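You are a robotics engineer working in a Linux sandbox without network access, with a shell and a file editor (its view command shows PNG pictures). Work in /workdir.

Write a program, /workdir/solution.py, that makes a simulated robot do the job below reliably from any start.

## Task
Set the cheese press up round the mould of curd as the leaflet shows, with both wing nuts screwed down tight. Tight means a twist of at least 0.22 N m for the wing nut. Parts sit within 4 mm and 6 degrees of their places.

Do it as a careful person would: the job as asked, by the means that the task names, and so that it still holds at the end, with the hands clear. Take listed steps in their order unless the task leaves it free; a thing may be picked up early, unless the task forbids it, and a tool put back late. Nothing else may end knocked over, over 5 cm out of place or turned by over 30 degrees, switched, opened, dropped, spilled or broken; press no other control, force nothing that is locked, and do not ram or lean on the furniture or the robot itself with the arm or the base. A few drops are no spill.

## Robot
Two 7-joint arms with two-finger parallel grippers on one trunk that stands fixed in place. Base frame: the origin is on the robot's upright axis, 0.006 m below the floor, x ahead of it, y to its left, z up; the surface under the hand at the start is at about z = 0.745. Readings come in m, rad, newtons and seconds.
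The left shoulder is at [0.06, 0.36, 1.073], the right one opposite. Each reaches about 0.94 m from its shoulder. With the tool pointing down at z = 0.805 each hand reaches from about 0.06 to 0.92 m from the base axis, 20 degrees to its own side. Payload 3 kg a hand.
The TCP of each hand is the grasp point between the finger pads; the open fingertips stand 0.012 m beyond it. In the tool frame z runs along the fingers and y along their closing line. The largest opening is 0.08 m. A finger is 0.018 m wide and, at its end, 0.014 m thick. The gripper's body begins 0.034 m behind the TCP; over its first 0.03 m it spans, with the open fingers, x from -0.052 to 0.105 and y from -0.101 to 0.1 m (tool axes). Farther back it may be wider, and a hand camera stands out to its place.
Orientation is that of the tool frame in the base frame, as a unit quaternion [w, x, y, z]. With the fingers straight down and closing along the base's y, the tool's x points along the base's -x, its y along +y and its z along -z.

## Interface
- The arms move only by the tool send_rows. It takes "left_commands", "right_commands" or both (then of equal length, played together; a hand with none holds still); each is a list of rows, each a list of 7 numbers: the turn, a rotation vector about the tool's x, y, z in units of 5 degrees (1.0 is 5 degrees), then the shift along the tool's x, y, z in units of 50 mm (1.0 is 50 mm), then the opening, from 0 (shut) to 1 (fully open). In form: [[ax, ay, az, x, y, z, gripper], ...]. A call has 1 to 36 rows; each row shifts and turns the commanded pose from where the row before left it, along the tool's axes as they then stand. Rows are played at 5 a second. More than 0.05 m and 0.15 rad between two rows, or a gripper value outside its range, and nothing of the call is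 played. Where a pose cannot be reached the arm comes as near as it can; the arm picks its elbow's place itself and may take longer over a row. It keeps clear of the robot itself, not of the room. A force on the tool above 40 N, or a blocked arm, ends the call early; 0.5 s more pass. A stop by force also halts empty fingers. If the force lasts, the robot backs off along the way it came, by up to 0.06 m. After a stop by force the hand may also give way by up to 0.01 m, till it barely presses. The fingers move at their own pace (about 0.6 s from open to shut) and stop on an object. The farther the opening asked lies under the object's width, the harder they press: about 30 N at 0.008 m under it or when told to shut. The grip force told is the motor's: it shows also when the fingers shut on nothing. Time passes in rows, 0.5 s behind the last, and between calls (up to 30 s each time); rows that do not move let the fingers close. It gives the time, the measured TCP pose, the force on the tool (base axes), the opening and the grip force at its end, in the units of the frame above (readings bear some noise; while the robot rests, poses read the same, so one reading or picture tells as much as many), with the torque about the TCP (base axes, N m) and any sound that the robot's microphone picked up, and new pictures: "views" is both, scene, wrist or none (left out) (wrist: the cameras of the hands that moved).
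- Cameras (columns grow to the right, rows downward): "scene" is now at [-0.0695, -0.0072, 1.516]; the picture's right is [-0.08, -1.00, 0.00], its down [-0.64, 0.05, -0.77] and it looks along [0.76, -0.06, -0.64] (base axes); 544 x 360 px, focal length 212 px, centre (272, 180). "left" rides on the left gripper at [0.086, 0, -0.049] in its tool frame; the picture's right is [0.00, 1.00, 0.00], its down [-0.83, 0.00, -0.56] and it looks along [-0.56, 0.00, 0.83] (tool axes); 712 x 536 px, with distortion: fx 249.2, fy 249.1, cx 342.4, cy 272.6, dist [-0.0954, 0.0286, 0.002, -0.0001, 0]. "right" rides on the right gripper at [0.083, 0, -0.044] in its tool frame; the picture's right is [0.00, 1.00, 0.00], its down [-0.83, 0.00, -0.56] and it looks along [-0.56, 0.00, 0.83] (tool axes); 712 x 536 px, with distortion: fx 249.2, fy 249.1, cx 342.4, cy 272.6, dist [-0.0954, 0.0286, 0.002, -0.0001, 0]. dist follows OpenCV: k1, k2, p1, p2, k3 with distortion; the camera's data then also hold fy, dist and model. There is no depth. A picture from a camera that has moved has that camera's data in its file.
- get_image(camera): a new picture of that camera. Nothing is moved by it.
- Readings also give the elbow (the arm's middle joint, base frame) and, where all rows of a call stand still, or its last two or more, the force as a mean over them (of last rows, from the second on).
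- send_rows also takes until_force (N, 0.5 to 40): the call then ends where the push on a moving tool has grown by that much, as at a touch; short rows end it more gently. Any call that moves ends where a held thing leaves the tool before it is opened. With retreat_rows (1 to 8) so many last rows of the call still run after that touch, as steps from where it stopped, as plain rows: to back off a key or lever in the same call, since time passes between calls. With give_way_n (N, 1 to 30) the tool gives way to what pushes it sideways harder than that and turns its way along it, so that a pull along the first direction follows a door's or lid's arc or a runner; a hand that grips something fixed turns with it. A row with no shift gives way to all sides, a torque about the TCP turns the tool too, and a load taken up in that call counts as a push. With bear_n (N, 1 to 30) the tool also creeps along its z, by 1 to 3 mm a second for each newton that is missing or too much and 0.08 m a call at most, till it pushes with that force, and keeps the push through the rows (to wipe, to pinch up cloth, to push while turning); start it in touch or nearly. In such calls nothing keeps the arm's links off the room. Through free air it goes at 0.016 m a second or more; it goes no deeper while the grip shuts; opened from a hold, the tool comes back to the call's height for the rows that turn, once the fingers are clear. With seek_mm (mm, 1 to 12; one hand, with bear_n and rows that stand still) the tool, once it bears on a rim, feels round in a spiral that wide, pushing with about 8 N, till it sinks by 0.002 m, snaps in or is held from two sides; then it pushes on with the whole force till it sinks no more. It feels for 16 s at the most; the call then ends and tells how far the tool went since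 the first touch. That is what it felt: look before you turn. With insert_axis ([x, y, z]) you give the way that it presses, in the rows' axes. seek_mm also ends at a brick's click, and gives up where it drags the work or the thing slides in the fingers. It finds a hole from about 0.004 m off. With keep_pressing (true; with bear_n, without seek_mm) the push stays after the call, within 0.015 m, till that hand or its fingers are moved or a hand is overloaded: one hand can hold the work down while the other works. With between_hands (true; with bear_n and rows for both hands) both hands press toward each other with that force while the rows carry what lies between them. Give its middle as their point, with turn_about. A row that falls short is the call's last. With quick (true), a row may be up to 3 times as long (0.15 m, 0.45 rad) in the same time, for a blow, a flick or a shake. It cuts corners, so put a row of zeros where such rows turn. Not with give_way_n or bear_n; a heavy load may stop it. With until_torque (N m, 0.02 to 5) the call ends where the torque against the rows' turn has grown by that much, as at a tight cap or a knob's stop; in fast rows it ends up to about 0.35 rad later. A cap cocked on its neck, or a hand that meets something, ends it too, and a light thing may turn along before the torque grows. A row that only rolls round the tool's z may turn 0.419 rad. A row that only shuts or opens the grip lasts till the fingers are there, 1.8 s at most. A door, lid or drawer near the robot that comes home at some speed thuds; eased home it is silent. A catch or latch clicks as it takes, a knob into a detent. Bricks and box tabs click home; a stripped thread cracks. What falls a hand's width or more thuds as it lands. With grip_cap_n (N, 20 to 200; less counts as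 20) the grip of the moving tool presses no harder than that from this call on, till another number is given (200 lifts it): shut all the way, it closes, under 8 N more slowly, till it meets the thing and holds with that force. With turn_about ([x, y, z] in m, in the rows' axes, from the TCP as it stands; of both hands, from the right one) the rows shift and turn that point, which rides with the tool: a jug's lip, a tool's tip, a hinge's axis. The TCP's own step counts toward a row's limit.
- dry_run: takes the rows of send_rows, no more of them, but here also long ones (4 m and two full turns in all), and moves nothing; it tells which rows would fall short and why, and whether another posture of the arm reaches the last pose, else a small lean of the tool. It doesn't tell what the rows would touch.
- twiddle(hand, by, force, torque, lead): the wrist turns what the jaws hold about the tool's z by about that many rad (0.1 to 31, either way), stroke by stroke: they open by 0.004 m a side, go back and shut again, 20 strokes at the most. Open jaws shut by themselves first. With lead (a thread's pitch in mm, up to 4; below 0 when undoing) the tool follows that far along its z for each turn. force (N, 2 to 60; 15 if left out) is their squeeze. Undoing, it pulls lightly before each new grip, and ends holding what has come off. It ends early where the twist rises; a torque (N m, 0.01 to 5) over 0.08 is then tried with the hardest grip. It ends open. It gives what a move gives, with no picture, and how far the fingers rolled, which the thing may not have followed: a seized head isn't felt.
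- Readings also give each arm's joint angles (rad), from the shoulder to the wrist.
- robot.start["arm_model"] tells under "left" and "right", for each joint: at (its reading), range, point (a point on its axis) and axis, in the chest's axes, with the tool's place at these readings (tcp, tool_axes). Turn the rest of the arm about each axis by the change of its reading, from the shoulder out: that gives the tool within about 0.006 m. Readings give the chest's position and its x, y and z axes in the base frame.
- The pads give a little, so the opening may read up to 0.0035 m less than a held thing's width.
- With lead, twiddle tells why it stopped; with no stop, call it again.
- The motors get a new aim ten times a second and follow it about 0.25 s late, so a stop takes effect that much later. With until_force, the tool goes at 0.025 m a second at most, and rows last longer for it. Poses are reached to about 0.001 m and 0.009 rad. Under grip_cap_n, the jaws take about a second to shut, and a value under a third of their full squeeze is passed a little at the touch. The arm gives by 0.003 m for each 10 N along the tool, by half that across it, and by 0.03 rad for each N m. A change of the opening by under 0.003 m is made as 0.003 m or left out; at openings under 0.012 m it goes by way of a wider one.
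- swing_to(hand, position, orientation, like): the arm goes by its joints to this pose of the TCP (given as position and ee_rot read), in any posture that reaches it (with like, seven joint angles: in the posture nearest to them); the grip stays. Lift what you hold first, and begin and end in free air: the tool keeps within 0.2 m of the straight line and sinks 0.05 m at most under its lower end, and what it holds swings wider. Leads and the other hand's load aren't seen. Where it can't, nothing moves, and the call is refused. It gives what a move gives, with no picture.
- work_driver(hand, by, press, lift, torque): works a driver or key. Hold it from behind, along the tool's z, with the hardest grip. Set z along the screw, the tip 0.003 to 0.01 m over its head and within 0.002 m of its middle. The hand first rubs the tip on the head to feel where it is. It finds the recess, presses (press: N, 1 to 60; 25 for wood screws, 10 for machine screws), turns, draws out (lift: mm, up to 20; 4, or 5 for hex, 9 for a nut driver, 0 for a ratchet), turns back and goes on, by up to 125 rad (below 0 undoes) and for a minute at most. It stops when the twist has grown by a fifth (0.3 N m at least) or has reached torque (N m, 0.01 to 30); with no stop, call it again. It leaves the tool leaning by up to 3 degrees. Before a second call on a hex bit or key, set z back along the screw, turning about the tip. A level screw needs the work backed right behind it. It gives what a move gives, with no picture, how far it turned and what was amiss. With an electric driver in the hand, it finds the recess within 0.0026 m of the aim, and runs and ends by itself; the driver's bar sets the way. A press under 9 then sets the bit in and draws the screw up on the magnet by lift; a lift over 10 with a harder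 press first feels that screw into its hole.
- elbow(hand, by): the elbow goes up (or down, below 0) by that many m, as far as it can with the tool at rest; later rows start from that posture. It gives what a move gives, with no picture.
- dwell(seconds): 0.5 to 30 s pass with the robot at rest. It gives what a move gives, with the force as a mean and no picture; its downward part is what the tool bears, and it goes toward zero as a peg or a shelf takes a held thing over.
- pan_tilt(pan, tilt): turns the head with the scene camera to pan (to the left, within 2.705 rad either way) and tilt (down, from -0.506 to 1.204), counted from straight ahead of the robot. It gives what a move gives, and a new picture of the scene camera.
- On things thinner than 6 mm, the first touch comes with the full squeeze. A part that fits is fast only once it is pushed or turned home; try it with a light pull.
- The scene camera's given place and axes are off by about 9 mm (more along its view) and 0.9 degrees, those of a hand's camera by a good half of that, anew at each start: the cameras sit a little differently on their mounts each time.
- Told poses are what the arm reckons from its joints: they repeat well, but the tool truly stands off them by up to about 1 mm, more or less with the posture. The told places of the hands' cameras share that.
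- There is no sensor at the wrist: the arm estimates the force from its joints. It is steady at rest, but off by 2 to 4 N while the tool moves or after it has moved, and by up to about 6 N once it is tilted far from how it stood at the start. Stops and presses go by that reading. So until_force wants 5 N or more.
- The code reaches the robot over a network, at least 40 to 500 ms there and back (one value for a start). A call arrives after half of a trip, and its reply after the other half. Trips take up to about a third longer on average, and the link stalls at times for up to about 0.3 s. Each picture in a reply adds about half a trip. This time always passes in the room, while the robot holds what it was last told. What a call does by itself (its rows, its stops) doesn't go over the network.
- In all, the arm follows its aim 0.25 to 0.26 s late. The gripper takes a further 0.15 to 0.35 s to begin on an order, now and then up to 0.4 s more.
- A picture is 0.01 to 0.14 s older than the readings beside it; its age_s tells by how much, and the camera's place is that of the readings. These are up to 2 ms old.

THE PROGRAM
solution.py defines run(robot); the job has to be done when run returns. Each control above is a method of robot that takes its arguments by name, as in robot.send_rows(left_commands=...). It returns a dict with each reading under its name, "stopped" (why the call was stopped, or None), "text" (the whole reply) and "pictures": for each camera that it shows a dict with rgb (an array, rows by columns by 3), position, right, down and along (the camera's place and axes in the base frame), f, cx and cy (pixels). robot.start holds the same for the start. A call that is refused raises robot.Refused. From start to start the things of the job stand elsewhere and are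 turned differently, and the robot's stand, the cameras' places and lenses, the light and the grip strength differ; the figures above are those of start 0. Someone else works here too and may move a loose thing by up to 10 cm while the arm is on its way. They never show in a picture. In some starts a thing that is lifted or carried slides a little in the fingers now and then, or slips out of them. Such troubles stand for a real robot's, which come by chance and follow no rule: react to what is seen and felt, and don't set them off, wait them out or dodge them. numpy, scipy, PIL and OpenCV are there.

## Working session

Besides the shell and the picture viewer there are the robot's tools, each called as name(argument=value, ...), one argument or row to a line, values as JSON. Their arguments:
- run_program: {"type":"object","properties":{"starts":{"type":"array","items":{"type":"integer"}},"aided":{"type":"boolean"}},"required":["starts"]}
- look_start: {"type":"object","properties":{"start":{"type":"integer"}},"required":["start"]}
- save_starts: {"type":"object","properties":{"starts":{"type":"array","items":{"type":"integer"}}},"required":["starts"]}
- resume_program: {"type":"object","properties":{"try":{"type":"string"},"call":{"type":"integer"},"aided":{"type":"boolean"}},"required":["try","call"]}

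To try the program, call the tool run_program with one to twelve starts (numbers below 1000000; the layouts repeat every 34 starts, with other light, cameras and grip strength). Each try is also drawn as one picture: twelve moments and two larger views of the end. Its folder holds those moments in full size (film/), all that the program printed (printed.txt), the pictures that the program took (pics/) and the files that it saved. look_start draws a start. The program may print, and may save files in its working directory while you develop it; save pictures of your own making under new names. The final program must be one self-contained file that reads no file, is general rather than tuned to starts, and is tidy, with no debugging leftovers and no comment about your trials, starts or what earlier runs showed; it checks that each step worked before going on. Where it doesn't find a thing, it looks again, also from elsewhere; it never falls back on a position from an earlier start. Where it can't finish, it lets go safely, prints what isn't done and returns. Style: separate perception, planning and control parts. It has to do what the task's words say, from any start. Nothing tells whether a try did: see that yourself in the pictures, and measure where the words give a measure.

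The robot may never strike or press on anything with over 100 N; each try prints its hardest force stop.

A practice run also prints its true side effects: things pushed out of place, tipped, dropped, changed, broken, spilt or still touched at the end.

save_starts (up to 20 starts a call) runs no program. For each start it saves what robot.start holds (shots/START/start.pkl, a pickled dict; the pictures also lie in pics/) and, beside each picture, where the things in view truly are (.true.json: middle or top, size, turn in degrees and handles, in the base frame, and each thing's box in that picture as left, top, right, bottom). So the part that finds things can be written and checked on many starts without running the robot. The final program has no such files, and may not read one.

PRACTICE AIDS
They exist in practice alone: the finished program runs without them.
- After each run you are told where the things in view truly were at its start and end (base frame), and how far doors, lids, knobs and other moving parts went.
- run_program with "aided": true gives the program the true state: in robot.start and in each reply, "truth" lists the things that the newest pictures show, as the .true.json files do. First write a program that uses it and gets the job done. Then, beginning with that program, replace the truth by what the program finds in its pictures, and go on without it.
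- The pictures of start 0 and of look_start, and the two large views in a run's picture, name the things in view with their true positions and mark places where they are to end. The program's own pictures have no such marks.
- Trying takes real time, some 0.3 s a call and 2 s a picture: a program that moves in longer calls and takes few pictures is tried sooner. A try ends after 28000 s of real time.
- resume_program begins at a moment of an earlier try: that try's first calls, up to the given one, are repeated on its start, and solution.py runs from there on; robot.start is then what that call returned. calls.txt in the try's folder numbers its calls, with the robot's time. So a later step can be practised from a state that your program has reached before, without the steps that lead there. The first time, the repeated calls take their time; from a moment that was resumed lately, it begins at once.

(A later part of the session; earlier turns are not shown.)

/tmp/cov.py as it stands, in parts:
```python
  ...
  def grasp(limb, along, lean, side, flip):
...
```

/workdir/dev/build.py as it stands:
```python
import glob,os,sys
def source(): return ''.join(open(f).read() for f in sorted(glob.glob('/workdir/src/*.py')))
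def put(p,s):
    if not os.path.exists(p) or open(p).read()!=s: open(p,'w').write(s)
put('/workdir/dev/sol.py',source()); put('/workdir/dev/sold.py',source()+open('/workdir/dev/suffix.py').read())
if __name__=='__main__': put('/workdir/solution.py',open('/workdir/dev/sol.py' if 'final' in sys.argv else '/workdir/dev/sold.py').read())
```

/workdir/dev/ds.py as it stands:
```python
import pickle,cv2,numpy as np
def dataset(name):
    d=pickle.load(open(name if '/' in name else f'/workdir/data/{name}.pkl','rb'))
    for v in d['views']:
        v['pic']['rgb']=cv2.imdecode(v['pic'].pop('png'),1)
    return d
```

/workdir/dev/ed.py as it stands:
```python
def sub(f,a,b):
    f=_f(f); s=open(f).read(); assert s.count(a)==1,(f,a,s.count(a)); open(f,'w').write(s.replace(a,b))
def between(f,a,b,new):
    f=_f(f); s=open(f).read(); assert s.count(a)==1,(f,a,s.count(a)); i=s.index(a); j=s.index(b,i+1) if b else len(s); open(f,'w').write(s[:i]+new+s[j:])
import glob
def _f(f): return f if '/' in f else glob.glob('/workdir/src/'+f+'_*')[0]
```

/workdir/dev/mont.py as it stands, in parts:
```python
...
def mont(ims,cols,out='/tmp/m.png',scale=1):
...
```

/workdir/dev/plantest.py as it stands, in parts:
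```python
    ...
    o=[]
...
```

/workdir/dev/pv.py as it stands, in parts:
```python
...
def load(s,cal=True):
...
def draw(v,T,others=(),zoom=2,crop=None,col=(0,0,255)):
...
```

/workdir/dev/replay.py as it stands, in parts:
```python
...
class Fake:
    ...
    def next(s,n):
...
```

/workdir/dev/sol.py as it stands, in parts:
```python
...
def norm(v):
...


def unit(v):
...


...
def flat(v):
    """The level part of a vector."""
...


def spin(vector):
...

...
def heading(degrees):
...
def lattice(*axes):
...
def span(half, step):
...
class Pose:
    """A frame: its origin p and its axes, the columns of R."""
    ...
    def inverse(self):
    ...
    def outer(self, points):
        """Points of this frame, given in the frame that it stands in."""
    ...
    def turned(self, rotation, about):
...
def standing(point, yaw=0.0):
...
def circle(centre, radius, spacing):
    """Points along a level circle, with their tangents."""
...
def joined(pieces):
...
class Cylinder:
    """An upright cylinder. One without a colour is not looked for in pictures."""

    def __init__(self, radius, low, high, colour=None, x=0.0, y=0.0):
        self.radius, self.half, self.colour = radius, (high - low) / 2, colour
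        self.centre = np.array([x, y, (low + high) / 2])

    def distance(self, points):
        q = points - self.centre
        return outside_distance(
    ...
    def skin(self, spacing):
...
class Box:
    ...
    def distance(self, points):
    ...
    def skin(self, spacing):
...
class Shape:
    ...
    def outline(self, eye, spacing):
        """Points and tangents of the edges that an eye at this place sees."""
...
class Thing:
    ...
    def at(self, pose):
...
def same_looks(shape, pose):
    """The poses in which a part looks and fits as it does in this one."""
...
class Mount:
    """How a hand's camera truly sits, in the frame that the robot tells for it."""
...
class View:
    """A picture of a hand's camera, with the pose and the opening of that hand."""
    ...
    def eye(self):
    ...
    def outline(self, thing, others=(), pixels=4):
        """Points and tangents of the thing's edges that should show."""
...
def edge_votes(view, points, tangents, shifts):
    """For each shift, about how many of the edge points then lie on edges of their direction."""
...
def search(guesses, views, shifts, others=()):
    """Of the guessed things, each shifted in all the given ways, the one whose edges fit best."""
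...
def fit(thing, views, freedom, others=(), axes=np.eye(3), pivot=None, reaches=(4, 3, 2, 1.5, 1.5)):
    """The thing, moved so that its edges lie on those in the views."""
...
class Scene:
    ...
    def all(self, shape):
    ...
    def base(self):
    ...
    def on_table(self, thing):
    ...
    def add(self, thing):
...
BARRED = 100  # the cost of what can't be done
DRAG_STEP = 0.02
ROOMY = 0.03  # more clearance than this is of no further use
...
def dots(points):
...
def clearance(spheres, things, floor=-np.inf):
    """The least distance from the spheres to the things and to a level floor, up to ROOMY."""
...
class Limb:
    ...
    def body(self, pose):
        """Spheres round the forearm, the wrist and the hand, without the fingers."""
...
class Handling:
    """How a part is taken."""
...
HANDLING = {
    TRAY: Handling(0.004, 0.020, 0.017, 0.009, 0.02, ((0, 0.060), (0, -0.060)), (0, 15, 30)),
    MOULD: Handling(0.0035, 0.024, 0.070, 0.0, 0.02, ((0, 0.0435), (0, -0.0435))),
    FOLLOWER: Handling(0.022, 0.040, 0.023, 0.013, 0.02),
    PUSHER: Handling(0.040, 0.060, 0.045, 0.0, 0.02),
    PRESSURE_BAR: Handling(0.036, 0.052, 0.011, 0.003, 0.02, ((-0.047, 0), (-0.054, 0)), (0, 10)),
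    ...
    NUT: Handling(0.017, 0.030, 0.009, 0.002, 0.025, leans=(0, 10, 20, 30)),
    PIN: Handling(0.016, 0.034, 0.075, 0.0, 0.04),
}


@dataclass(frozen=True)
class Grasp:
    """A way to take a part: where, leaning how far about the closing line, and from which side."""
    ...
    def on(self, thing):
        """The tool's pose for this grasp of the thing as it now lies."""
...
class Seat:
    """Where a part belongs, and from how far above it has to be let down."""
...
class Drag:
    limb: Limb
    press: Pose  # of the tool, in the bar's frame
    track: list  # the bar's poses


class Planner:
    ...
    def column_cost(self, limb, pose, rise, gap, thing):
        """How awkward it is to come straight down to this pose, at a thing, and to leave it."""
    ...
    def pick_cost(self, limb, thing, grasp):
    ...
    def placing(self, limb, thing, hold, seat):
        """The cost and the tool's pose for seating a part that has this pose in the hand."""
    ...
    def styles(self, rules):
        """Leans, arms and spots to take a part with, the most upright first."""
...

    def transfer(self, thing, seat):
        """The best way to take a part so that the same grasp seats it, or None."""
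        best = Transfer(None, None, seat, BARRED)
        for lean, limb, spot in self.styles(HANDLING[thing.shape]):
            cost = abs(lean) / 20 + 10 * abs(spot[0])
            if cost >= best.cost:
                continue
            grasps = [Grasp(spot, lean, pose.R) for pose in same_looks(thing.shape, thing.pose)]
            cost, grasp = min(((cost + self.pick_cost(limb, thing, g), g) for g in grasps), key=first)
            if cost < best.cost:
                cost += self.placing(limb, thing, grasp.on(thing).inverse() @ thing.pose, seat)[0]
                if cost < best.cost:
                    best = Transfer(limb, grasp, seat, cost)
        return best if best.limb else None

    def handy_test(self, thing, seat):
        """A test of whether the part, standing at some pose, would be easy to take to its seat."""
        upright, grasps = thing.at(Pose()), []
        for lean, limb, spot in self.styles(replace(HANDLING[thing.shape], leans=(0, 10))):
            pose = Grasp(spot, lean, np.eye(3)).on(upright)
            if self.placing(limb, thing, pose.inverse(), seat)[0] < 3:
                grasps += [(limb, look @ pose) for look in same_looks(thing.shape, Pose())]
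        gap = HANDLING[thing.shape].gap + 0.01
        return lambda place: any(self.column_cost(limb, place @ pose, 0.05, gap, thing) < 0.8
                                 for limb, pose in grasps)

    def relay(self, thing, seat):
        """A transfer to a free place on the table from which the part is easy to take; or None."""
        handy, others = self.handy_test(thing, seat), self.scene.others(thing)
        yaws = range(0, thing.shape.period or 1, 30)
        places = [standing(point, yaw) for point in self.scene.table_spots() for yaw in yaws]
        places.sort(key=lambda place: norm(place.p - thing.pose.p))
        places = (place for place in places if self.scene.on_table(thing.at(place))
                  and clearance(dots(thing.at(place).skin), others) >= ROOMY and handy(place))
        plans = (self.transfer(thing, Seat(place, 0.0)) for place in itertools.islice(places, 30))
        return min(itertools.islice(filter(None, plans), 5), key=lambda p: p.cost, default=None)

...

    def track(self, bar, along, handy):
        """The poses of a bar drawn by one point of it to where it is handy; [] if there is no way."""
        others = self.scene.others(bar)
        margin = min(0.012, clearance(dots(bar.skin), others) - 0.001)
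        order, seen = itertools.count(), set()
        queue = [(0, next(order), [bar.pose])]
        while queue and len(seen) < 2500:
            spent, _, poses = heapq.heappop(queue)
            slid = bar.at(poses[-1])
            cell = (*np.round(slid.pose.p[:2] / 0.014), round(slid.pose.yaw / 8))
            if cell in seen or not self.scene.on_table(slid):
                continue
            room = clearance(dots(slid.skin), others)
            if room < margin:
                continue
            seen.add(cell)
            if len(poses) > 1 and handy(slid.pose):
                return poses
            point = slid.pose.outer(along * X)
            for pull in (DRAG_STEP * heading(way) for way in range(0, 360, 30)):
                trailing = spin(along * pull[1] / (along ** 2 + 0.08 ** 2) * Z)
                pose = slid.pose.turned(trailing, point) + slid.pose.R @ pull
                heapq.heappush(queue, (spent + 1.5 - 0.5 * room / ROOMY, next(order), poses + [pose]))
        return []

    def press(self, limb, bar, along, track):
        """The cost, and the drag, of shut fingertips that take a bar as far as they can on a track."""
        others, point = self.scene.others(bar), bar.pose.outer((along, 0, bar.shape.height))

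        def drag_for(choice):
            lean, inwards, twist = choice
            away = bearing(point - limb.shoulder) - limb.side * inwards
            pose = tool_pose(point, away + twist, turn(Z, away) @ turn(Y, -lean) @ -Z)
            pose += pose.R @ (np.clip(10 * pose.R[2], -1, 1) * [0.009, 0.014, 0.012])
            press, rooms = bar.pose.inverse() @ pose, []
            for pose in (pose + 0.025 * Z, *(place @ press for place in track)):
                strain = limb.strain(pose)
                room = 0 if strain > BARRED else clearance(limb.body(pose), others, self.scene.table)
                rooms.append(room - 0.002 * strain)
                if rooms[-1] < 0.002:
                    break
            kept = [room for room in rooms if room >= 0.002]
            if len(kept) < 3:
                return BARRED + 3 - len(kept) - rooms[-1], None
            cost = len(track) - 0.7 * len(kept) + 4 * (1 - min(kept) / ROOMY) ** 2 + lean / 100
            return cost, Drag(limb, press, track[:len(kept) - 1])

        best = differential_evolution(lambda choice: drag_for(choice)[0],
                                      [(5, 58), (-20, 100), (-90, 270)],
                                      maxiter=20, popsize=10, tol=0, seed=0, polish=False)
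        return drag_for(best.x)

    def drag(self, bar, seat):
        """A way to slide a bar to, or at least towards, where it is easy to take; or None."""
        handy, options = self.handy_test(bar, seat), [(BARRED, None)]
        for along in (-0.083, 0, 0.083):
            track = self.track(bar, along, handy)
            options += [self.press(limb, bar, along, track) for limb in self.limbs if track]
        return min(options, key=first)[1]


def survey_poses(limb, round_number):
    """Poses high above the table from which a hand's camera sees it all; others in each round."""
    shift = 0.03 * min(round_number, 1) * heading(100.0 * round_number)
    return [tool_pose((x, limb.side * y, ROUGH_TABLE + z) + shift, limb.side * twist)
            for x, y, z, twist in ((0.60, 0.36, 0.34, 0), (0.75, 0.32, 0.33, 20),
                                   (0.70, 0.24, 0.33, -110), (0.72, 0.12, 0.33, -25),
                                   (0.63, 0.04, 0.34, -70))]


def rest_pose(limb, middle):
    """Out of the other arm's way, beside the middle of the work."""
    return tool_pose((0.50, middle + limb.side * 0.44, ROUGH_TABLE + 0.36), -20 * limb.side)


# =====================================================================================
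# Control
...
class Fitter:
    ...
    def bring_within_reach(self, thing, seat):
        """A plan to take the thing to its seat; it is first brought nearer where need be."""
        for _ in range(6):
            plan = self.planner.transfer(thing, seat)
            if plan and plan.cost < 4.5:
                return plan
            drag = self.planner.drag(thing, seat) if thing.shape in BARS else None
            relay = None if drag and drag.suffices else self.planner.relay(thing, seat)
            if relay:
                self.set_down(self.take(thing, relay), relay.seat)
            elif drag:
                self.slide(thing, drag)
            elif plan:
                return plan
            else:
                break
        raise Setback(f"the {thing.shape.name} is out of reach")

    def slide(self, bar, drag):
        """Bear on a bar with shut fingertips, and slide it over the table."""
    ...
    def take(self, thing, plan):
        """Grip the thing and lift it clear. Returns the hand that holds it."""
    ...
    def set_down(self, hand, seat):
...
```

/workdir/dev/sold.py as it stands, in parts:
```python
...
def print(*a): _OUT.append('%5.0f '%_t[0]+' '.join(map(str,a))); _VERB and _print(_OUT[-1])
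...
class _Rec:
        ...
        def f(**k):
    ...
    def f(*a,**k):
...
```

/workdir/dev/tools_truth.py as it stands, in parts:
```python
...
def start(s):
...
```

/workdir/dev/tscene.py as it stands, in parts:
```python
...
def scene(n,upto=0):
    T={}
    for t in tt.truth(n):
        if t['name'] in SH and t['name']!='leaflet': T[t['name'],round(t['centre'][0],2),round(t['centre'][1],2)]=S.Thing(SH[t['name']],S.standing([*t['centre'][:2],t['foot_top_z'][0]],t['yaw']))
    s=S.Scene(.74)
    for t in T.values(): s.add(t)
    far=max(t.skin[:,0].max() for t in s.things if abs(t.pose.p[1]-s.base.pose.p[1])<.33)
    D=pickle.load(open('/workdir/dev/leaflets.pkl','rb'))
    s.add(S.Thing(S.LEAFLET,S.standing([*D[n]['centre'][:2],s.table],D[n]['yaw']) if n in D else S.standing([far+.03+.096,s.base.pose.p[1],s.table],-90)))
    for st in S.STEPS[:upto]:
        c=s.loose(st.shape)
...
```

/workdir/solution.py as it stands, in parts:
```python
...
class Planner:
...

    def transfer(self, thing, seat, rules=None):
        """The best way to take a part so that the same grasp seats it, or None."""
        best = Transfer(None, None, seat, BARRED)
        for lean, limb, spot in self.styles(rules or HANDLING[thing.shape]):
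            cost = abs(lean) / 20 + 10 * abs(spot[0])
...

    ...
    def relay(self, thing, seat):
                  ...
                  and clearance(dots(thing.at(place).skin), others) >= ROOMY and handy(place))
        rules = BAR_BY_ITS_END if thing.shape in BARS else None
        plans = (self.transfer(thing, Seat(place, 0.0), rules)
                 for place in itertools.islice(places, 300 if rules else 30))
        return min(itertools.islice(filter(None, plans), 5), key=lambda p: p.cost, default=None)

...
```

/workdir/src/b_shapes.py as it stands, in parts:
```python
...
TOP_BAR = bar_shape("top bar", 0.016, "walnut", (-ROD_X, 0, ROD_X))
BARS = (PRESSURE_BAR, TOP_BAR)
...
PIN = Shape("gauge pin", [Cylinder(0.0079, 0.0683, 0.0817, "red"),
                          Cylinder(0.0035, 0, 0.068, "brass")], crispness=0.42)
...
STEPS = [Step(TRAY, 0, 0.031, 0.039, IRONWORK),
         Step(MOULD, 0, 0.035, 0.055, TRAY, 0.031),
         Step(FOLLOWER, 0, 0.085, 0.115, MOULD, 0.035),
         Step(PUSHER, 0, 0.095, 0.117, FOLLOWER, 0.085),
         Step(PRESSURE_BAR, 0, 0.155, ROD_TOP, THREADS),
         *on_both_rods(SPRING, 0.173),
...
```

```bash
cd /workdir/dev && python - <<'E'
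from ed import *
between('e',"    def track(self, bar, along, handy):","    def press(self",'''    def track(self, limb, bar, along, handy):
        """The poses of a bar that an arm draws by one point to where it is handy; [] if it can't."""
        others = self.scene.others(bar)
        margin = min(0.012, clearance(dots(bar.skin), others) - 0.001)
        order, seen = itertools.count(), set()
        queue = [(0, next(order), [bar.pose])]
        while queue and len(seen) < 2500:
            spent, _, poses = heapq.heappop(queue)
            slid = bar.at(poses[-1])
            cell = (*np.round(slid.pose.p[:2] / 0.014), round(slid.pose.yaw / 8))
            if (cell in seen or not self.scene.on_table(slid)
                    or clearance(dots(slid.skin), others) < margin):
                continue
            seen.add(cell)
            if len(poses) > 1 and handy(slid.pose):
                return poses
            point = slid.pose.outer(along * X)
            for pull in (DRAG_STEP * heading(way) for way in range(0, 360, 20)):
                homewards = slid.pose.R @ pull @ unit(flat(limb.shoulder - point)) / DRAG_STEP
                if homewards > -0.2 and pull[0] * np.sign(along) > -0.4 * DRAG_STEP:
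                    trailing = along * pull[1] / (along ** 2 + 0.08 ** 2)
                    pose = slid.pose.turned(spin(trailing * Z), point) + slid.pose.R @ pull
                    heapq.heappush(queue, (spent + 1 + abs(trailing), next(order), poses + [pose]))
        return []

''')
between('e',"    def drag(self, bar, seat):","def survey_poses",'''    def drag(self, bar, seat):
        """A way to slide a bar to, or at least towards, where it is easy to take; or None.

        Where no arm can draw it, one arm pushes it lengthwise towards the other.
        """
        handy, others = self.handy_test(bar, seat), self.scene.others(bar)
        options = [(BARRED, None)]
        for limb, along in itertools.product(self.limbs, (-0.083, 0, 0.083)):
            away = bar.pose.outer(along * X) - limb.shoulder
            if norm(flat(away)) > 0.94:
                continue
            tracks = [(0, self.track(limb, bar, along, handy))]
            if along * bar.pose.R[:, 0] @ away < 0:
                ahead = (bar.pose @ Pose(-np.sign(along) * i * DRAG_STEP * X) for i in range(5))
                tracks.append((40, list(itertools.takewhile(
                    lambda pose: clearance(dots(bar.at(pose).skin), others) > 0.004, ahead))))
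            for penalty, track in tracks:
                if len(track) > 1:
                    cost, drag = self.press(limb, bar, along, track)
                    options.append((cost + penalty, drag))
        return min(options, key=first)[1]


''')
sub('e',"maxiter=20, popsize=10","maxiter=25, popsize=12")
E
(timeout 560 python plantest.py $(seq 0 16) > /tmp/a.txt 2>&1 &  timeout 560 python plantest.py $(seq 17 33) > /tmp/b.txt 2>&1; wait); cat /tmp/a.txt /tmp/b.txt
```

```text
0 [L a-8 room10 lean38 -11,17,68 8s]R0 c3.2 || [R a8 room29 lean5 -1,-6,-2 4s]R0 c2.2
1 [L a-8 room29 lean27 -2,13,-9 7s]L0 c3.1 || [R a8 room19 lean14 -3,0,-21 7s]R-10 c1.9
2 [L a-7 room17 lean40 -1,18,0 6s]L0 c3.2 || [R a8 room30 lean14 -3,-8,-22 3s]R-10 c1.8
3 [R a7 room23 lean35 -6,-35,0 9s]R10 c2.1 || R0 c1.0
4 [L a-7 room30 lean28 1,13,6 6s]L0 c2.9 || [R a8 room22 lean18 -1,-9,-28 12s]R0 c1.3
5 [L a-8 room14 lean56 -2,21,5 3s]L0 c3.1 || R-10 c3.4
6 [L a-8 room30 lean38 0,18,0 6s]L0 c2.9 || [R a7 room29 lean14 0,-6,0 6s]R0 c1.3
7 [R a8 room25 lean35 -5,-13,-18 8s]R0 c2.5 || R0 c1.0
8 [L a-7 room11 lean39 -2,17,6 8s]L0 c2.6 || [R a0 room28 lean24 -8,-2,0 3s]R0 c1.3
9 [L a-7 room27 lean33 -2,16,0 5s]L0 c2.4 || [R a8 room27 lean10 -2,-10,-15 6s]R0 c1.5
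10 [L a-8 room27 lean49 -2,20,2 4s]L0 c3.1 || [R a8 room30 lean14 -2,-8,-13 4s]R0 c2.1
11 [L a-8 room30 lean38 -3,10,17 6s]L0 c3.1 || [R a7 room28 lean19 -3,1,-21 6s]R-10 c2.2
12 [L a-8 room7 lean46 -2,21,6 3s]L0 c2.2 || [R a0 room29 lean5 -3,2,0 7s]R0 c1.1
13 [L a-8 room12 lean39 -2,13,16 4s]L0 c3.0 || R0 c1.7
14 [L a-7 room29 lean29 -1,14,0 6s]L0 c2.5 || [R a7 room15 lean11 -1,-24,-17 7s]R0 c0.8
15 [L a-8 room27 lean42 -1,17,-7 3s]L0 c2.9 || [R a7 room7 lean16 -3,-13,-19 4s]R-10 c2.0
16 [L a-7 room15 lean37 -6,19,12 5s]L0 c2.4 || [R a8 room27 lean14 -1,8,0 4s][R a7 room27 lean28 -1,8,0 5s][R a9 room22 lean49 -1,6,0 5s][L a-7 room13 lean43 -3,19,9 6s]L-10 c2.0
Traceback (most recent call last):
  File "/workdir/dev/plantest.py", line 1, in <module>
    from tscene import *
  File "/workdir/dev/tscene.py", line 3, in <module>
    SH={s.name:s for s in vars(S).values() if isinstance(s,S.Shape)}; SH['cheese press base']=S.BASE
                                                           ^^^^^^^
AttributeError: module 'sol' has no attribute 'Shape'
```

```bash
cd /workdir/dev && python - <<'E'
from ed import *
sub('e',"if homewards > -0.2 and","if homewards > -0.4 and")
sub('e',"""                    heapq.heappush(queue, (spent + 1 + abs(trailing), next(order), poses + [pose]))
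""","""                    effort = 1 + abs(trailing) + 4 * max(-homewards, 0)
                    heapq.heappush(queue, (spent + effort, next(order), poses + [pose]))
""")
E
python build.py; (timeout 560 python plantest.py 0 3 14 15 16 $(seq 17 22) > /tmp/a.txt 2>&1 &  timeout 560 python plantest.py $(seq 23 33) > /tmp/b.txt 2>&1; wait); cat /tmp/a.txt /tmp/b.txt
```

```text
0 [L a-8 room10 lean38 -11,17,68 7s]R0 c3.2 || [R a8 room30 lean5 -1,-6,-5 4s]R-10 c2.1
3 [R a7 room23 lean35 -6,-35,0 8s]R10 c2.1 || R0 c1.0
14 [L a-7 room29 lean29 -1,14,0 6s]L0 c2.5 || [R a7 room13 lean11 -1,-23,-14 7s]R0 c1.1
15 [L a-8 room30 lean37 -3,17,-7 5s]L0 c3.5 || [R a8 room29 lean14 -2,-14,-23 5s]R-10 c2.0
16 [L a-7 room8 lean41 -6,19,12 4s]L0 c2.6 || [R a0 room19 lean30 -2,10,0 6s][R a0 room23 lean47 0,4,0 7s][R a0 room14 lean54 0,2,0 7s][R a8 room24 lean46 -1,6,0 5s][L a-7 room15 lean43 -3,18,7 7s]L-10 c1.9
17 [R a7 room21 lean43 2,6,0 4s][L a-7 room6 lean43 -3,15,22 5s]L0 c3.5 || R0 c0.8
18 [R a8 room19 lean50 1,6,0 3s][NODRAG]NONE || [R a7 room25 lean16 -4,-12,-9 7s]R-10 c2.1
19 [R a8 room24 lean42 2,3,0 4s][NODRAG]NONE || R10 c0.7
20 [R a7 room10 lean42 0,2,0 5s][L a-8 room6 lean45 -3,16,13 5s]L0 c3.3 || R0 c0.3
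21 [L a-7 room17 lean37 -1,15,-7 6s]L0 c2.7 || R0 c1.2
22 [R a9 room23 lean51 1,2,0 4s][R a8 room14 lean56 1,2,0 4s][NODRAG]NONE || R0 c0.7
23 [L a-8 room26 lean49 -2,19,5 8s]L0 c2.8 || [R a0 room30 lean17 -6,1,0 5s]R0 c1.2
24 [L a-7 room30 lean34 -1,14,2 5s]L0 c3.0 || R0 c0.9
25 [R a8 room20 lean53 1,2,0 4s][R a8 room14 lean57 1,2,0 3s][NODRAG]NONE || [R a7 room29 lean5 -3,-11,-7 7s]R0 c1.2
26 [L a-7 room30 lean35 -3,14,0 5s]L0 c2.9 || [R a8 room30 lean18 -4,-6,-21 5s]R0 c1.4
27 [L a-8 room28 lean47 -1,20,0 4s]L0 c2.6 || [R a7 room11 lean15 -3,-12,-10 6s]R-10 c2.3
28 [R a8 room15 lean40 0,4,0 3s][L a-8 room4 lean47 0,21,6 4s]L0 c2.9 || R10 c3.9
29 [L a-8 room29 lean45 -6,21,0 6s]L0 c3.0 || [R a7 room12 lean29 -2,-3,-14 6s][R a7 room20 lean15 -3,-13,-5 5s]R0 c2.0
30 [L a-8 room10 lean56 0,23,9 5s]L0 c2.9 || R10 c1.6
31 [L a-7 room18 lean37 -1,16,5 4s]L0 c3.2 || R0 c2.0
32 [L a-7 room29 lean25 0,14,0 5s]L0 c3.0 || R-10 c2.6
33 [L a-8 room21 lean43 -1,20,0 5s]L0 c2.9 || [R a8 room30 lean5 -1,-8,0 5s]R-10 c2.1
```

```bash
cd /workdir/dev && python - <<'E'
from tscene import *
from pv import draw; from mont import mont
D=pickle.load(open('leaflets.pkl','rb')); ims=[]; new={}
for n in range(34):
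    sc,P=scene(n); st=tt.start(n); v=S.View(st['pictures']['scene'],S.Mount(S.Pose()),S.Pose((0,0,-5)),.08)
    T=[t for t in sc.things if t.shape in (S.BASE,S.BOARD,S.TOP_BAR,S.PRESSURE_BAR,S.TRAY,S.MOULD)]
    pts,tg=S.joined([v.outline(t,[],2) for t in T]); sh=S.lattice(S.span(.07,.002),S.span(.07,.002),[0]); off=sh[S.edge_votes(v,pts,tg,sh).argmax()]
    g=[S.Thing(S.LEAFLET,S.standing([1.05,0,sc.table],y)) for y in range(-112,-68,2)]
    vs=[v]; v.told=v.told+(-off)
    t=S.search(g,vs,S.lattice(S.span(.1,.005),S.span(.27,.005),[0])); t=S.fit(t,vs,S.ON_ITS_SUPPORT)
    print(n,t.pose.p[:2],round(t.pose.yaw),(D[n]['centre'][:2],D[n]['yaw']) if n in D else '', 'gap %.0f'%(1000*min(t.distance(b.skin).min() for b in sc.all(S.PRESSURE_BAR))))
    if n not in D: ims.append(draw(v,[t],(),1,crop=(180,130))[::-1,::-1]); new[n]={'centre':list(t.pose.p),'yaw':t.pose.yaw}
mont(ims,7); pickle.dump(new,open('/tmp/newleaf.pkl','wb'))
E
```

```text
0 [ 1.02 -0.21] -98 ([1.009, -0.212], -99.0) gap 60
1 [1.05 0.14] -97 ([1.061, 0.139], -98.0) gap 45
2 [ 1.05 -0.08] -83 ([1.039, -0.085], -84.0) gap 87
3 [ 1.06 -0.09] -83 ([1.057, -0.099], -83.0) gap 73
4 [ 1.07 -0.06] -94 ([1.056, -0.059], -94.0) gap 126
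5 [ 1.09 -0.15] -75 ([1.051, -0.139], -75.0) gap 70
6 [ 1.03 -0.1 ] -107 ([1.031, -0.098], -106.0) gap 113
7 [1.09 0.01] -91 ([1.08, 0.009], -91.0) gap 94
8 [ 1.14 -0.08] -84 ([1.115, -0.066], -86.0) gap 170
9 [1.05 0.01] -75 ([1.013, 0.014], -82.0) gap 69
10 [1.07 0.21] -90 ([1.071, 0.209], -92.0) gap 76
11 [1.07 0.08] -82 ([1.084, 0.075], -82.0) gap 77
12 [0.97 0.12] -73  gap 13
13 [ 1.02 -0.1 ] -90  gap 33
14 [1.13 0.01] -93  gap 161
15 [1.1  0.11] -82  gap 148
16 [1.01 0.2 ] -85 ([1.002, 0.202], -86.0) gap 44
17 [ 1.03 -0.18] -99  gap 80
18 [ 1.14 -0.07] -97  gap 142
19 [1.06 0.01] -91  gap 33
20 [ 0.98 -0.12] -99  gap 36
21 [1.03 0.12] -81  gap 93
22 [ 1.08 -0.18] -83  gap 49
23 [1.08 0.1 ] -90  gap 100
24 [ 1.08 -0.14] -71  gap 62
25 [ 1.08 -0.2 ] -105  gap 121
26 [1.05 0.01] -82  gap 45
27 [1.03 0.03] -83  gap 54
28 [ 1.08 -0.2 ] -76  gap 84
29 [1.05 0.01] -80  gap 65
30 [1.13 0.05] -92  gap 161
31 [1.05 0.04] -104  gap 57
32 [1.02 0.16] -79  gap 50
33 [ 1.08 -0.04] -94  gap 131
```

View /tmp/m.png

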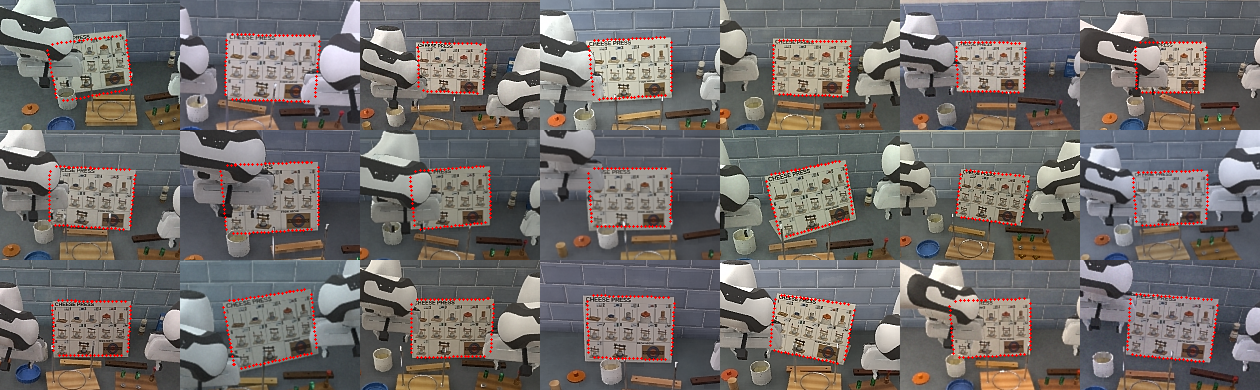

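```bash
cd /workdir/dev && python - <<'E'
import pickle
D=pickle.load(open('leaflets.pkl','rb')); D.update(pickle.load(open('/tmp/newleaf.pkl','rb'))); pickle.dump(D,open('leaflets.pkl','wb'))
E
(timeout 560 python plantest.py 12 13 14 15 $(seq 17 22) > /tmp/a.txt 2>&1 &  timeout 560 python plantest.py $(seq 23 33) > /tmp/b.txt 2>&1; wait); cat /tmp/a.txt /tmp/b.txt
cat > top.py <<'E'
import sol as S, numpy as np, cv2
def top(sc,extra=(),sph=None,k=500):
    im=np.full((int(.7*k),int(1.3*k),3),255,np.uint8); f=lambda p:np.round(np.c_[(.65-p[:,1])*k,(1.18-p[:,0])*k]).astype(np.int32)
    for t,c in [(t,(0,0,0)) for t in sc.things]+[(t,(0,0,255)) for t in extra]:
        for s in t.shape.solids: cv2.polylines(im,[cv2.convexHull(f(t.pose.outer(s.skin(.01))))],True,c,1)
    if sph is not None:
        for p,r in zip(f(sph),sph[:,3]): cv2.circle(im,tuple(map(int,p)),int(r*k),(255,0,0),1)
    for y in (-.36,.36): cv2.circle(im,tuple(map(int,f(np.array([[.06,y]]))[0])),int(.794*k),(0,200,0),1)
    return im
E
python - <<'E'
from tscene import *; from top import top; from mont import mont
mont([top(scene(n,4)[0]) for n in (0,12,19,20,22,25)],2)
E
```

```text
12 [R a8 room11 lean49 0,2,0 2s][L a-7 room6 lean42 -7,17,38 4s]L0 c2.5 || [R a0 room29 lean5 -3,2,0 5s]R0 c1.1
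13 [L a-9 room24 lean44 -2,13,16 5s]L0 c2.7 || R0 c2.8
14 [L a-8 room29 lean28 -1,12,-2 7s]L0 c3.6 || [R a7 room13 lean11 -1,-23,-14 11s]R0 c1.1
15 [L a-8 room30 lean37 -3,17,-7 6s]L0 c3.5 || [R a8 room29 lean14 -2,-14,-23 10s]R-10 c2.0
17 [R a0 room14 lean55 -1,2,0 6s][R a8 room18 lean46 2,6,0 6s][L a-9 room27 lean44 -1,16,13 6s]L0 c2.9 || R0 c1.1
18 [R a8 room19 lean50 1,6,0 3s][NODRAG]NONE || [R a7 room25 lean16 -4,-12,-9 9s]R-10 c2.1
19 [R a8 room24 lean42 2,3,0 4s][NODRAG]NONE || R10 c0.7
20 [L a-8 room12 lean56 -2,18,12 6s]L0 c2.7 || R0 c0.3
21 [L a-8 room23 lean37 -1,15,-9 7s]L0 c2.5 || R0 c1.2
22 [R a9 room23 lean51 1,2,0 4s][R a8 room14 lean56 1,2,0 4s][NODRAG]NONE || R0 c0.7
23 [L a-8 room26 lean49 -2,19,5 8s]L0 c2.8 || [R a0 room30 lean17 -6,1,0 5s]R0 c1.2
24 [L a-8 room30 lean33 -1,14,2 6s]L0 c3.0 || R0 c0.9
25 [R a8 room20 lean53 1,2,0 4s][R a8 room14 lean57 1,2,0 4s][NODRAG]NONE || [R a7 room29 lean5 -3,-11,-7 9s]R0 c1.2
26 [L a-7 room25 lean33 -3,14,0 5s]L0 c2.9 || [R a8 room30 lean18 -4,-6,-21 6s]R0 c1.4
27 [L a-8 room15 lean45 -1,20,0 5s]L0 c2.6 || [R a7 room11 lean15 -3,-12,-10 7s]R-10 c2.3
28 [R a8 room28 lean39 0,4,0 3s][L a-7 room9 lean46 0,21,6 4s]L0 c2.5 || R10 c3.9
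29 [L a-8 room29 lean45 -6,21,0 6s]L0 c3.0 || [R a7 room12 lean29 -2,-3,-14 6s][R a7 room20 lean15 -3,-13,-5 5s]R0 c2.0
30 [L a-8 room10 lean56 0,23,9 5s]L0 c2.9 || R10 c1.6
31 [L a-8 room30 lean38 -1,16,0 5s]L0 c3.0 || R0 c2.0
32 [L a-7 room29 lean26 -3,14,12 6s]L0 c2.9 || R-10 c2.6
33 [L a-8 room21 lean43 -1,20,0 6s]L0 c2.9 || [R a8 room30 lean5 -1,-8,0 5s]R-10 c2.1
```

View /tmp/m.png

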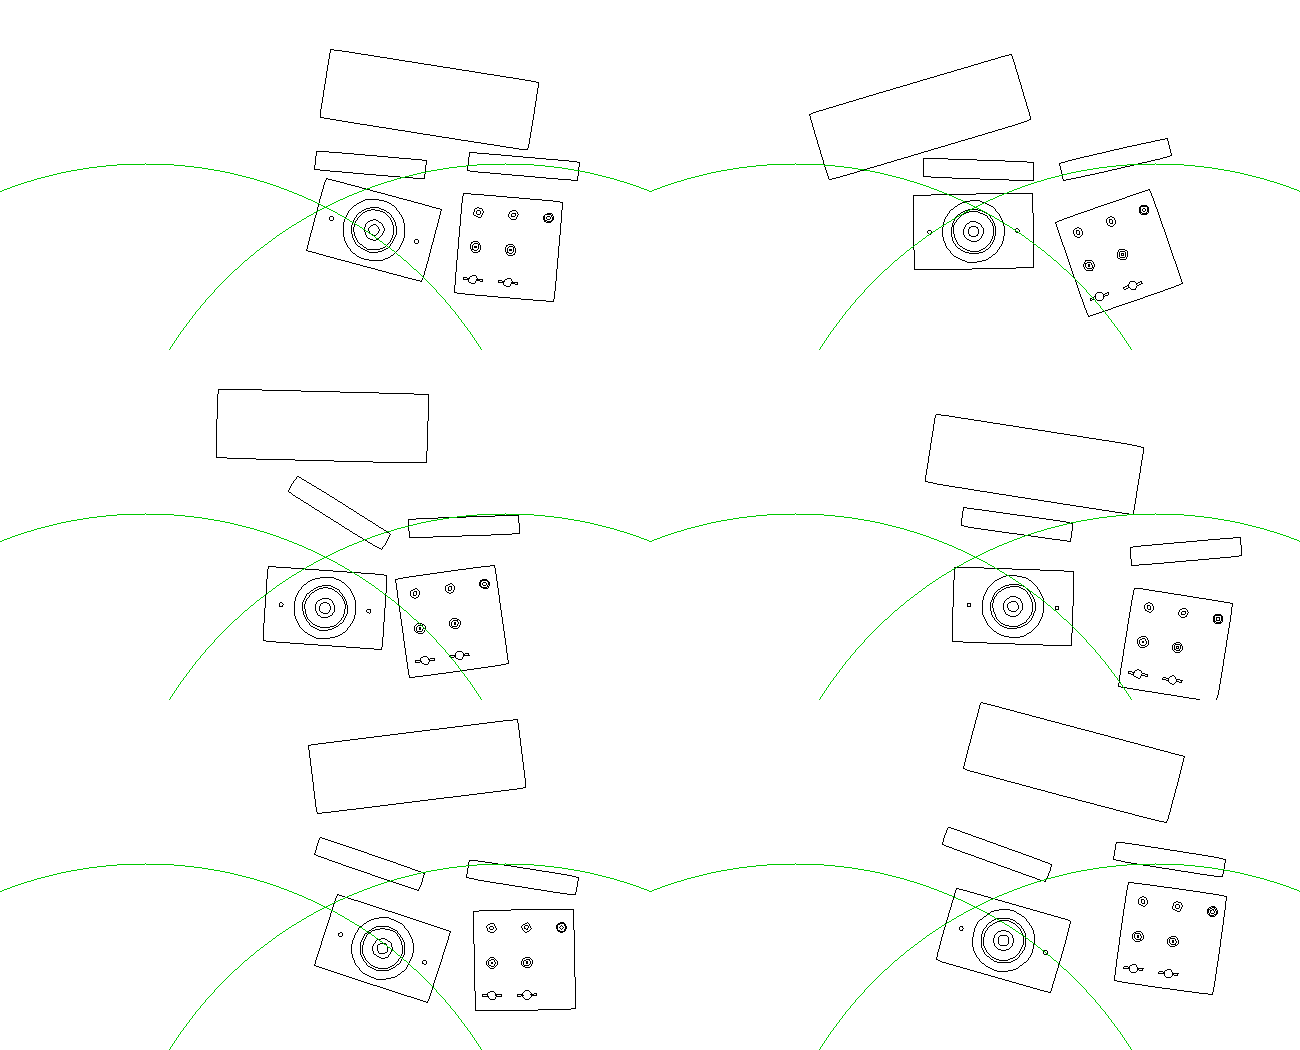

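```bash
cd /workdir/dev && python - <<'E'
from ed import *
sub('e',"""    PIN: Handling(0.016, 0.034, 0.075, 0.0, 0.04),
}
""","""    PIN: Handling(0.016, 0.034, 0.075, 0.0, 0.04),
}
BAR_BY_ITS_END = replace(HANDLING[TOP_BAR], leans=(0, 15, 25, 32, 39, 46, 53),
                         spots=tuple((x, 0) for x in (0, -0.06, 0.06, -0.099, 0.099)))
""")
sub('e',"def transfer(self, thing, seat):","def transfer(self, thing, seat, rules=None):")
sub('e',"self.styles(HANDLING[thing.shape])","self.styles(rules or HANDLING[thing.shape])")
sub('e',"        plans = (self.transfer(thing, Seat(place, 0.0)) for place in itertools.islice(places, 30))\n","""        rules = BAR_BY_ITS_END if thing.shape in BARS else None
        plans = (self.transfer(thing, Seat(place, 0.0), rules)
                 for place in itertools.islice(places, 300 if rules else 30))
""")
E
cat > /tmp/rel.py <<'E'
from tscene import *
for n in map(int,sys.argv[1:]):
    sc,P=scene(n,4); st=S.STEPS[4]; t=sc.all(st.shape)[0]; seat=S.Seat(st.place(sc.base.pose),st.entry-st.level)
    gs=[(P.pick_cost(l,t,g),l,g) for lean,l,spot in P.styles(S.BAR_BY_ITS_END) for g in [S.Grasp(spot,lean,p.R) for p in S.same_looks(t.shape,t.pose)]]
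    c,l,g=min(gs,key=S.first); m='pick c%.1f %s %s lean %d room %.0f'%(c,'RL'[l.side>0],g.spot,g.lean,1000*S.clearance(l.body(g.on(t)),sc.others(t),sc.table))
    up=t.at(S.Pose()); m+='  place '+' '.join('%s%.1f'%('RL'[l.side>0],min(P.placing(l,t,S.Grasp(sp,le,np.eye(3)).on(up).inverse(),seat)[0] for sp in S.HANDLING[t.shape].spots for le in (0,10,-10))) for l in L)
    if c<100:
        t0=time.time(); r=P.relay(t,seat); m+=' relay %s %.0fs'%(r and (round(r.cost,1),r.seat.pose.p[:2],round(r.seat.pose.yaw)),time.time()-t0)
    print(n,m,flush=True)
E
cp /tmp/rel.py rel.py; python build.py; (timeout 560 python rel.py $(seq 0 16) > /tmp/a.txt 2>&1 &  timeout 560 python rel.py $(seq 17 33) > /tmp/b.txt 2>&1; wait); cat /tmp/a.txt /tmp/b.txt | sed 's/np.float64//;s/array//'
```

```text
0 pick c105.8 R (0.099, 0) lean 32 room -8  place L103.9 R1.0
1 pick c2.7 L (-0.099, 0) lean -32 room 2  place L0.9 R1.0 relay ((5.9), ([0.8, 0.2]), 90) 1s
2 pick c2.4 R (0.099, 0) lean 32 room 15  place L1.0 R1.0 relay ((6.0), ([0.76, 0.2 ]), 0) 1s
3 pick c2.1 R (0.099, 0) lean 39 room 20  place L1.0 R1.0 relay ((5.4), ([0.68, 0.16]), 0) 2s
4 pick c105.1 R (0.099, 0) lean 46 room -2  place L1.0 R1.0
5 pick c122.3 R (-0.099, 0) lean -25 room 0  place L1.0 R1.0
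6 pick c1.1 R (-0.099, 0) lean -25 room 13  place L1.0 R0.9 relay ((5.1), ([0.8, 0.2]), 90) 1s
7 pick c122.4 R (-0.099, 0) lean -32 room -14  place L1.0 R0.9
8 pick c3.2 R (0.099, 0) lean 39 room 7  place L1.0 R1.0 relay ((6.6), ([0.76, 0.16]), 0) 1s
9 pick c103.1 L (-0.099, 0) lean -25 room -0  place L1.0 R1.0
10 pick c121.8 L (-0.099, 0) lean -32 room -0  place L1.0 R1.5
11 pick c105.7 R (0.099, 0) lean 46 room -4  place L0.9 R1.0
12 pick c105.0 R (0.099, 0) lean 39 room 6  place L1.0 R1.0
13 pick c105.6 R (0.099, 0) lean 46 room -3  place L0.9 R1.0
14 pick c0.7 L (0.099, 0) lean 32 room 30  place L1.0 R0.9 relay ((3.6), ([0.88, 0.28]), 150) 1s
15 pick c3.8 L (0.099, 0) lean 39 room 6  place L1.0 R1.0 relay ((7.3), ([0.8 , 0.28]), 90) 2s
16 pick c121.2 L (-0.099, 0) lean -32 room -14  place L0.9 R1.3
17 pick c2.2 R (0.099, 0) lean 32 room 12  place L1.0 R1.0 relay ((5.0), ([0.72, 0.16]), 0) 2s
18 pick c121.7 R (-0.099, 0) lean -32 room 2  place L1.0 R0.9
19 pick c105.5 R (0.099, 0) lean 53 room -3  place L1.0 R1.0
20 pick c106.2 R (-0.099, 0) lean -25 room -13  place L1.0 R1.0
21 pick c3.1 L (0.099, 0) lean 39 room 7  place L0.9 R1.0 relay ((6.7), ([0.8, 0.2]), 90) 1s
22 pick c105.1 R (0.099, 0) lean 53 room -3  place L1.6 R1.0
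23 pick c121.9 L (-0.099, 0) lean -32 room 2  place L1.0 R1.0
24 pick c121.3 L (-0.099, 0) lean -32 room 2  place L1.0 R1.0
25 pick c104.2 R (0.099, 0) lean 46 room 1  place L1.0 R0.9
26 pick c104.1 L (-0.099, 0) lean -32 room -2  place L0.9 R1.0
27 pick c105.5 L (-0.099, 0) lean -32 room -8  place L1.0 R1.5
28 pick c0.8 R (-0.099, 0) lean -25 room 15  place L1.0 R1.0 relay ((3.9), ([0.68, 0.16]), 0) 2s
29 pick c104.0 L (0.099, 0) lean 46 room 1  place L1.0 R1.5
30 pick c1.0 R (-0.099, 0) lean -25 room 13  place L1.0 R1.0 relay ((4.1), ([0.68, 0.16]), 0) 3s
31 pick c2.1 L (0.099, 0) lean 39 room 22  place L1.0 R1.0 relay ((5.0), ([0.72, 0.2 ]), 0) 1s
32 pick c105.0 L (-0.06, 0) lean -25 room -5  place L1.0 R1.0
33 pick c103.6 L (0.099, 0) lean 39 room 8  place L1.0 R1.0
```

```bash
cd /workdir/dev && python - <<'E'
from ed import *
between('e',"    def handy_test(self, thing, seat):","    def relay(self",'''    def handy_test(self, thing, seat=None):
        """A test of whether the part, standing at some pose, would be easy to take to the seat.

        With no seat: whether it would be easy to lift by one of its ends.
        """
        rules = replace(HANDLING[thing.shape], leans=(0, 10)) if seat else BAR_BY_ITS_END
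        upright, grasps = thing.at(Pose()), []
        for lean, limb, spot in self.styles(rules):
            pose = Grasp(spot, lean, np.eye(3)).on(upright)
            if not seat or self.placing(limb, thing, pose.inverse(), seat)[0] < 3:
                grasps += [(limb, look @ pose) for look in same_looks(thing.shape, Pose())]
        return lambda place: any(
            self.column_cost(limb, place @ pose, 0.05, rules.gap + 0.01, thing) < 0.8
            for limb, pose in grasps)

''')
sub('e',"""BAR_BY_ITS_END = replace(HANDLING[TOP_BAR], leans=(0, 15, 25, 32, 39, 46, 53),
                         spots=tuple((x, 0) for x in (0, -0.06, 0.06, -0.099, 0.099)))
""","""BAR_BY_ITS_END = replace(HANDLING[TOP_BAR], leans=(0, 18, 28, 38), spots=((-0.097, 0), (0.097, 0)))
""")
between('e',"    def drag(self, bar, seat):","def survey_poses",'''    def drag(self, bar, seat=None):
        """A way to slide a bar to, or at least towards, where it is handy; or None."""
        handy, drags = self.handy_test(bar, seat), []
        for limb, along in itertools.product(self.limbs, (-0.083, 0, 0.083)):
            if norm(flat(bar.pose.outer(along * X) - limb.shoulder)) < 0.94:
                track = self.track(limb, bar, along, handy)
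                drags.append(track and self.press(limb, bar, along, track))
        return cheapest(drags)

    def shift(self, thing, seat):
        """The drag or the relay that brings an awkwardly placed part nearer to hand; or None."""
        if thing.shape not in BARS:
            return self.relay(thing, seat)
        drag = self.drag(thing, seat)
        if drag and drag.cost < 2.5:
            return drag
        return self.relay(thing, seat) or cheapest([drag, self.drag(thing)])


def cheapest(plans):
    return min((plan for plan in plans if plan and plan.cost < BARRED), key=lambda plan: plan.cost,
               default=None)


''')
sub('e',"        return min(itertools.islice(filter(None, plans), 5), key=lambda p: p.cost, default=None)","        return cheapest(itertools.islice(filter(None, plans), 5))")
sub('e',"    track: list  # the bar's poses\n","    track: list  # the bar's poses\n    cost: float\n")
sub('e','"""The cost, and the drag, of shut fingertips that take a bar as far as they can on a track."""','"""The drag by shut fingertips that takes a bar the farthest and safest along a track."""')
between('e',"            if len(kept) < 3:","        best = differential",'''            cost = BARRED + 3 - len(kept) - rooms[-1]
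            if len(kept) > 2:
                left = len(track) + 1 - len(kept)
                cost = 3 * bool(left) + left + len(kept) / 10 + 4 * (1 - min(kept) / ROOMY) ** 2
            return Drag(limb, press, track[:len(kept) - 1], cost + lean / 100)

''')
sub('e',"drag_for(choice)[0],","drag_for(choice).cost,")
between('f',"            drag = self.planner.drag(thing, seat) if","            elif plan:",'''            shift = self.planner.shift(thing, seat)
            if isinstance(shift, Drag):
                self.slide(thing, shift)
            elif shift:
                self.set_down(self.take(thing, shift), shift.seat)
''')
E
cat > plantest.py <<'E'
from tscene import *
for n in map(int,sys.argv[1:]):
    o=[]
    for up in (4,7):
        sc,P=scene(n%100,up); st=S.STEPS[up]; t=sc.all(st.shape)[0]; seat=S.Seat(st.place(sc.base.pose),st.entry-st.level); tr=P.transfer(t,seat); msg=''
        while (tr is None or tr.cost>4.5) and len(msg)<200:
            t0=time.time(); d=P.shift(t,seat); p0=t.pose
            if not d: msg+='[NODRAG]';break
            if isinstance(d,S.Drag):
                room=min(S.clearance(d.limb.body(p@d.press),sc.others(t),sc.table) for p in d.track); t.pose=d.track[-1]
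                msg+='[%s a%d room%d lean%d'%('RL'[d.limb.side>0],100*d.press.p[0],1000*room,180-d.press.tilt)
            else:
                msg+='[relay %s room%d lean%d'%('RL'[d.limb.side>0],1000*S.clearance(d.limb.body(d.grasp.on(t)),sc.others(t),sc.table),d.grasp.lean); t.pose=d.seat.pose
            msg+=' %d,%d,%d %.0fs]'%(*(100*(t.pose.p-p0.p)[:2]).round(),round(t.pose.yaw-p0.yaw),time.time()-t0);tr=P.transfer(t,seat)
        o.append(msg+('%s%d c%.1f'%('RL'[tr.limb.side>0],tr.grasp.lean,tr.cost) if tr else 'NONE'))
    print(n,' || '.join(o),flush=True)
E
python build.py; (timeout 570 python plantest.py $(seq 0 16) > /tmp/a.txt 2>&1 &  timeout 570 python plantest.py $(seq 17 33) > /tmp/b.txt 2>&1; wait); cat /tmp/a.txt /tmp/b.txt
```

```text
0 [L a-8 room10 lean38 0,14,12 9s][L a-7 room28 lean6 -12,5,53 8s]R0 c3.0 || [R a8 room30 lean5 -1,-6,-5 4s]R-10 c2.1
1 [L a-8 room29 lean27 -2,13,-9 5s]L0 c3.1 || [R a0 room28 lean27 -7,4,0 5s]R0 c1.5
2 [relay R room19 lean28 -7,22,88 4s]L0 c2.7 || [R a8 room30 lean14 -3,-8,-22 6s]R-10 c1.8
3 [relay R room22 lean38 -12,22,100 8s]L0 c3.3 || R0 c1.0
4 [L a-7 room29 lean29 1,13,6 4s]L0 c2.9 || [R a7 room30 lean15 -1,-19,-24 10s]R0 c1.5
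5 [NODRAG]NONE || R-10 c3.4
6 [L a-8 room29 lean37 0,18,0 4s]L0 c2.9 || [R a7 room29 lean14 0,-6,-2 5s]R0 c1.5
7 [R a8 room25 lean34 -5,-13,-18 5s]R0 c2.5 || R0 c1.0
8 [L a-8 room25 lean49 -2,17,6 4s]L0 c2.6 || [R a-1 room30 lean24 -8,-2,0 4s]R0 c1.3
9 [L a-7 room27 lean33 -2,16,0 4s]L0 c2.4 || [R a7 room28 lean12 -2,-8,-15 5s]R-10 c2.4
10 [NODRAG]NONE || [R a8 room30 lean14 -2,-8,-13 5s]R0 c2.1
11 [L a-8 room29 lean37 -3,10,17 4s]L0 c3.1 || [R a7 room28 lean19 -3,1,-21 4s]R-10 c2.2
12 [NODRAG]NONE || [R a0 room30 lean5 -3,2,0 3s]R0 c1.1
13 [L a-7 room28 lean47 -2,13,16 2s]L0 c2.7 || R0 c2.8
14 [L a-8 room30 lean28 -1,12,-2 5s]L0 c3.6 || [R a7 room13 lean11 -1,-23,-14 22s]R0 c1.1
15 [L a-8 room30 lean37 -3,17,-7 4s]L0 c3.5 || [R a8 room29 lean14 -2,-14,-23 9s]R-10 c2.0
16 [L a-7 room8 lean41 -3,8,12 8s][L a-7 room30 lean19 -3,12,0 5s]L0 c2.6 || [R a0 room13 lean35 -2,12,0 13s][R a0 room23 lean47 0,2,0 12s][R a0 room14 lean55 0,2,0 12s][NODRAG]NONE
17 [relay R room7 lean28 -11,25,105 3s]L10 c2.4 || R0 c1.1
18 [NODRAG]NONE || [R a7 room25 lean16 -4,-12,-9 8s]R-10 c2.1
19 [NODRAG]NONE || R10 c0.7
20 [R a7 room12 lean33 -3,-10,-11 12s][relay R room15 lean-18 -12,31,109 3s]L10 c3.0 || R0 c0.3
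21 [L a-8 room19 lean36 -1,15,-9 5s]L0 c2.5 || R0 c1.2
22 [NODRAG]NONE || R0 c0.7
23 [R a8 room25 lean39 -3,-8,-13 12s][R a7 room29 lean15 -1,-8,0 5s]R0 c2.7 || [R a0 room30 lean17 -6,1,0 4s]R0 c1.2
24 [L a-7 room30 lean35 -1,14,2 5s]L0 c3.0 || R0 c0.9
25 [R a8 room22 lean47 -1,-7,9 11s][relay R room15 lean-18 -14,28,101 3s]L0 c2.5 || [R a7 room29 lean5 -3,-11,-7 6s]R0 c1.2
26 [L a-7 room25 lean33 -3,14,0 4s]L0 c2.9 || [R a8 room30 lean18 -4,-6,-21 5s]R0 c1.4
27 [L a-8 room4 lean41 -1,8,0 9s][L a-7 room29 lean26 -1,12,0 4s]L0 c2.6 || [R a7 room27 lean19 -1,-8,-12 16s][R a7 room30 lean5 -1,-6,0 3s]R0 c1.5
28 [relay R room24 lean28 -15,24,95 2s]L0 c2.5 || R10 c3.9
29 [L a-8 room29 lean45 -6,21,0 5s]L0 c3.0 || [R a9 room14 lean31 -2,-3,-14 17s][R a7 room20 lean15 -3,-13,-5 4s]R0 c2.0
30 [relay R room18 lean28 -15,24,100 4s]L0 c2.5 || R10 c1.6
31 [L a-8 room30 lean38 -1,16,0 3s]L0 c3.0 || R0 c2.0
32 [L a-7 room30 lean25 -3,14,12 4s]L0 c2.9 || R-10 c2.6
33 [L a-8 room20 lean43 -1,20,0 3s]L0 c2.9 || [R a8 room29 lean5 -1,-8,0 4s]R-10 c2.1
```

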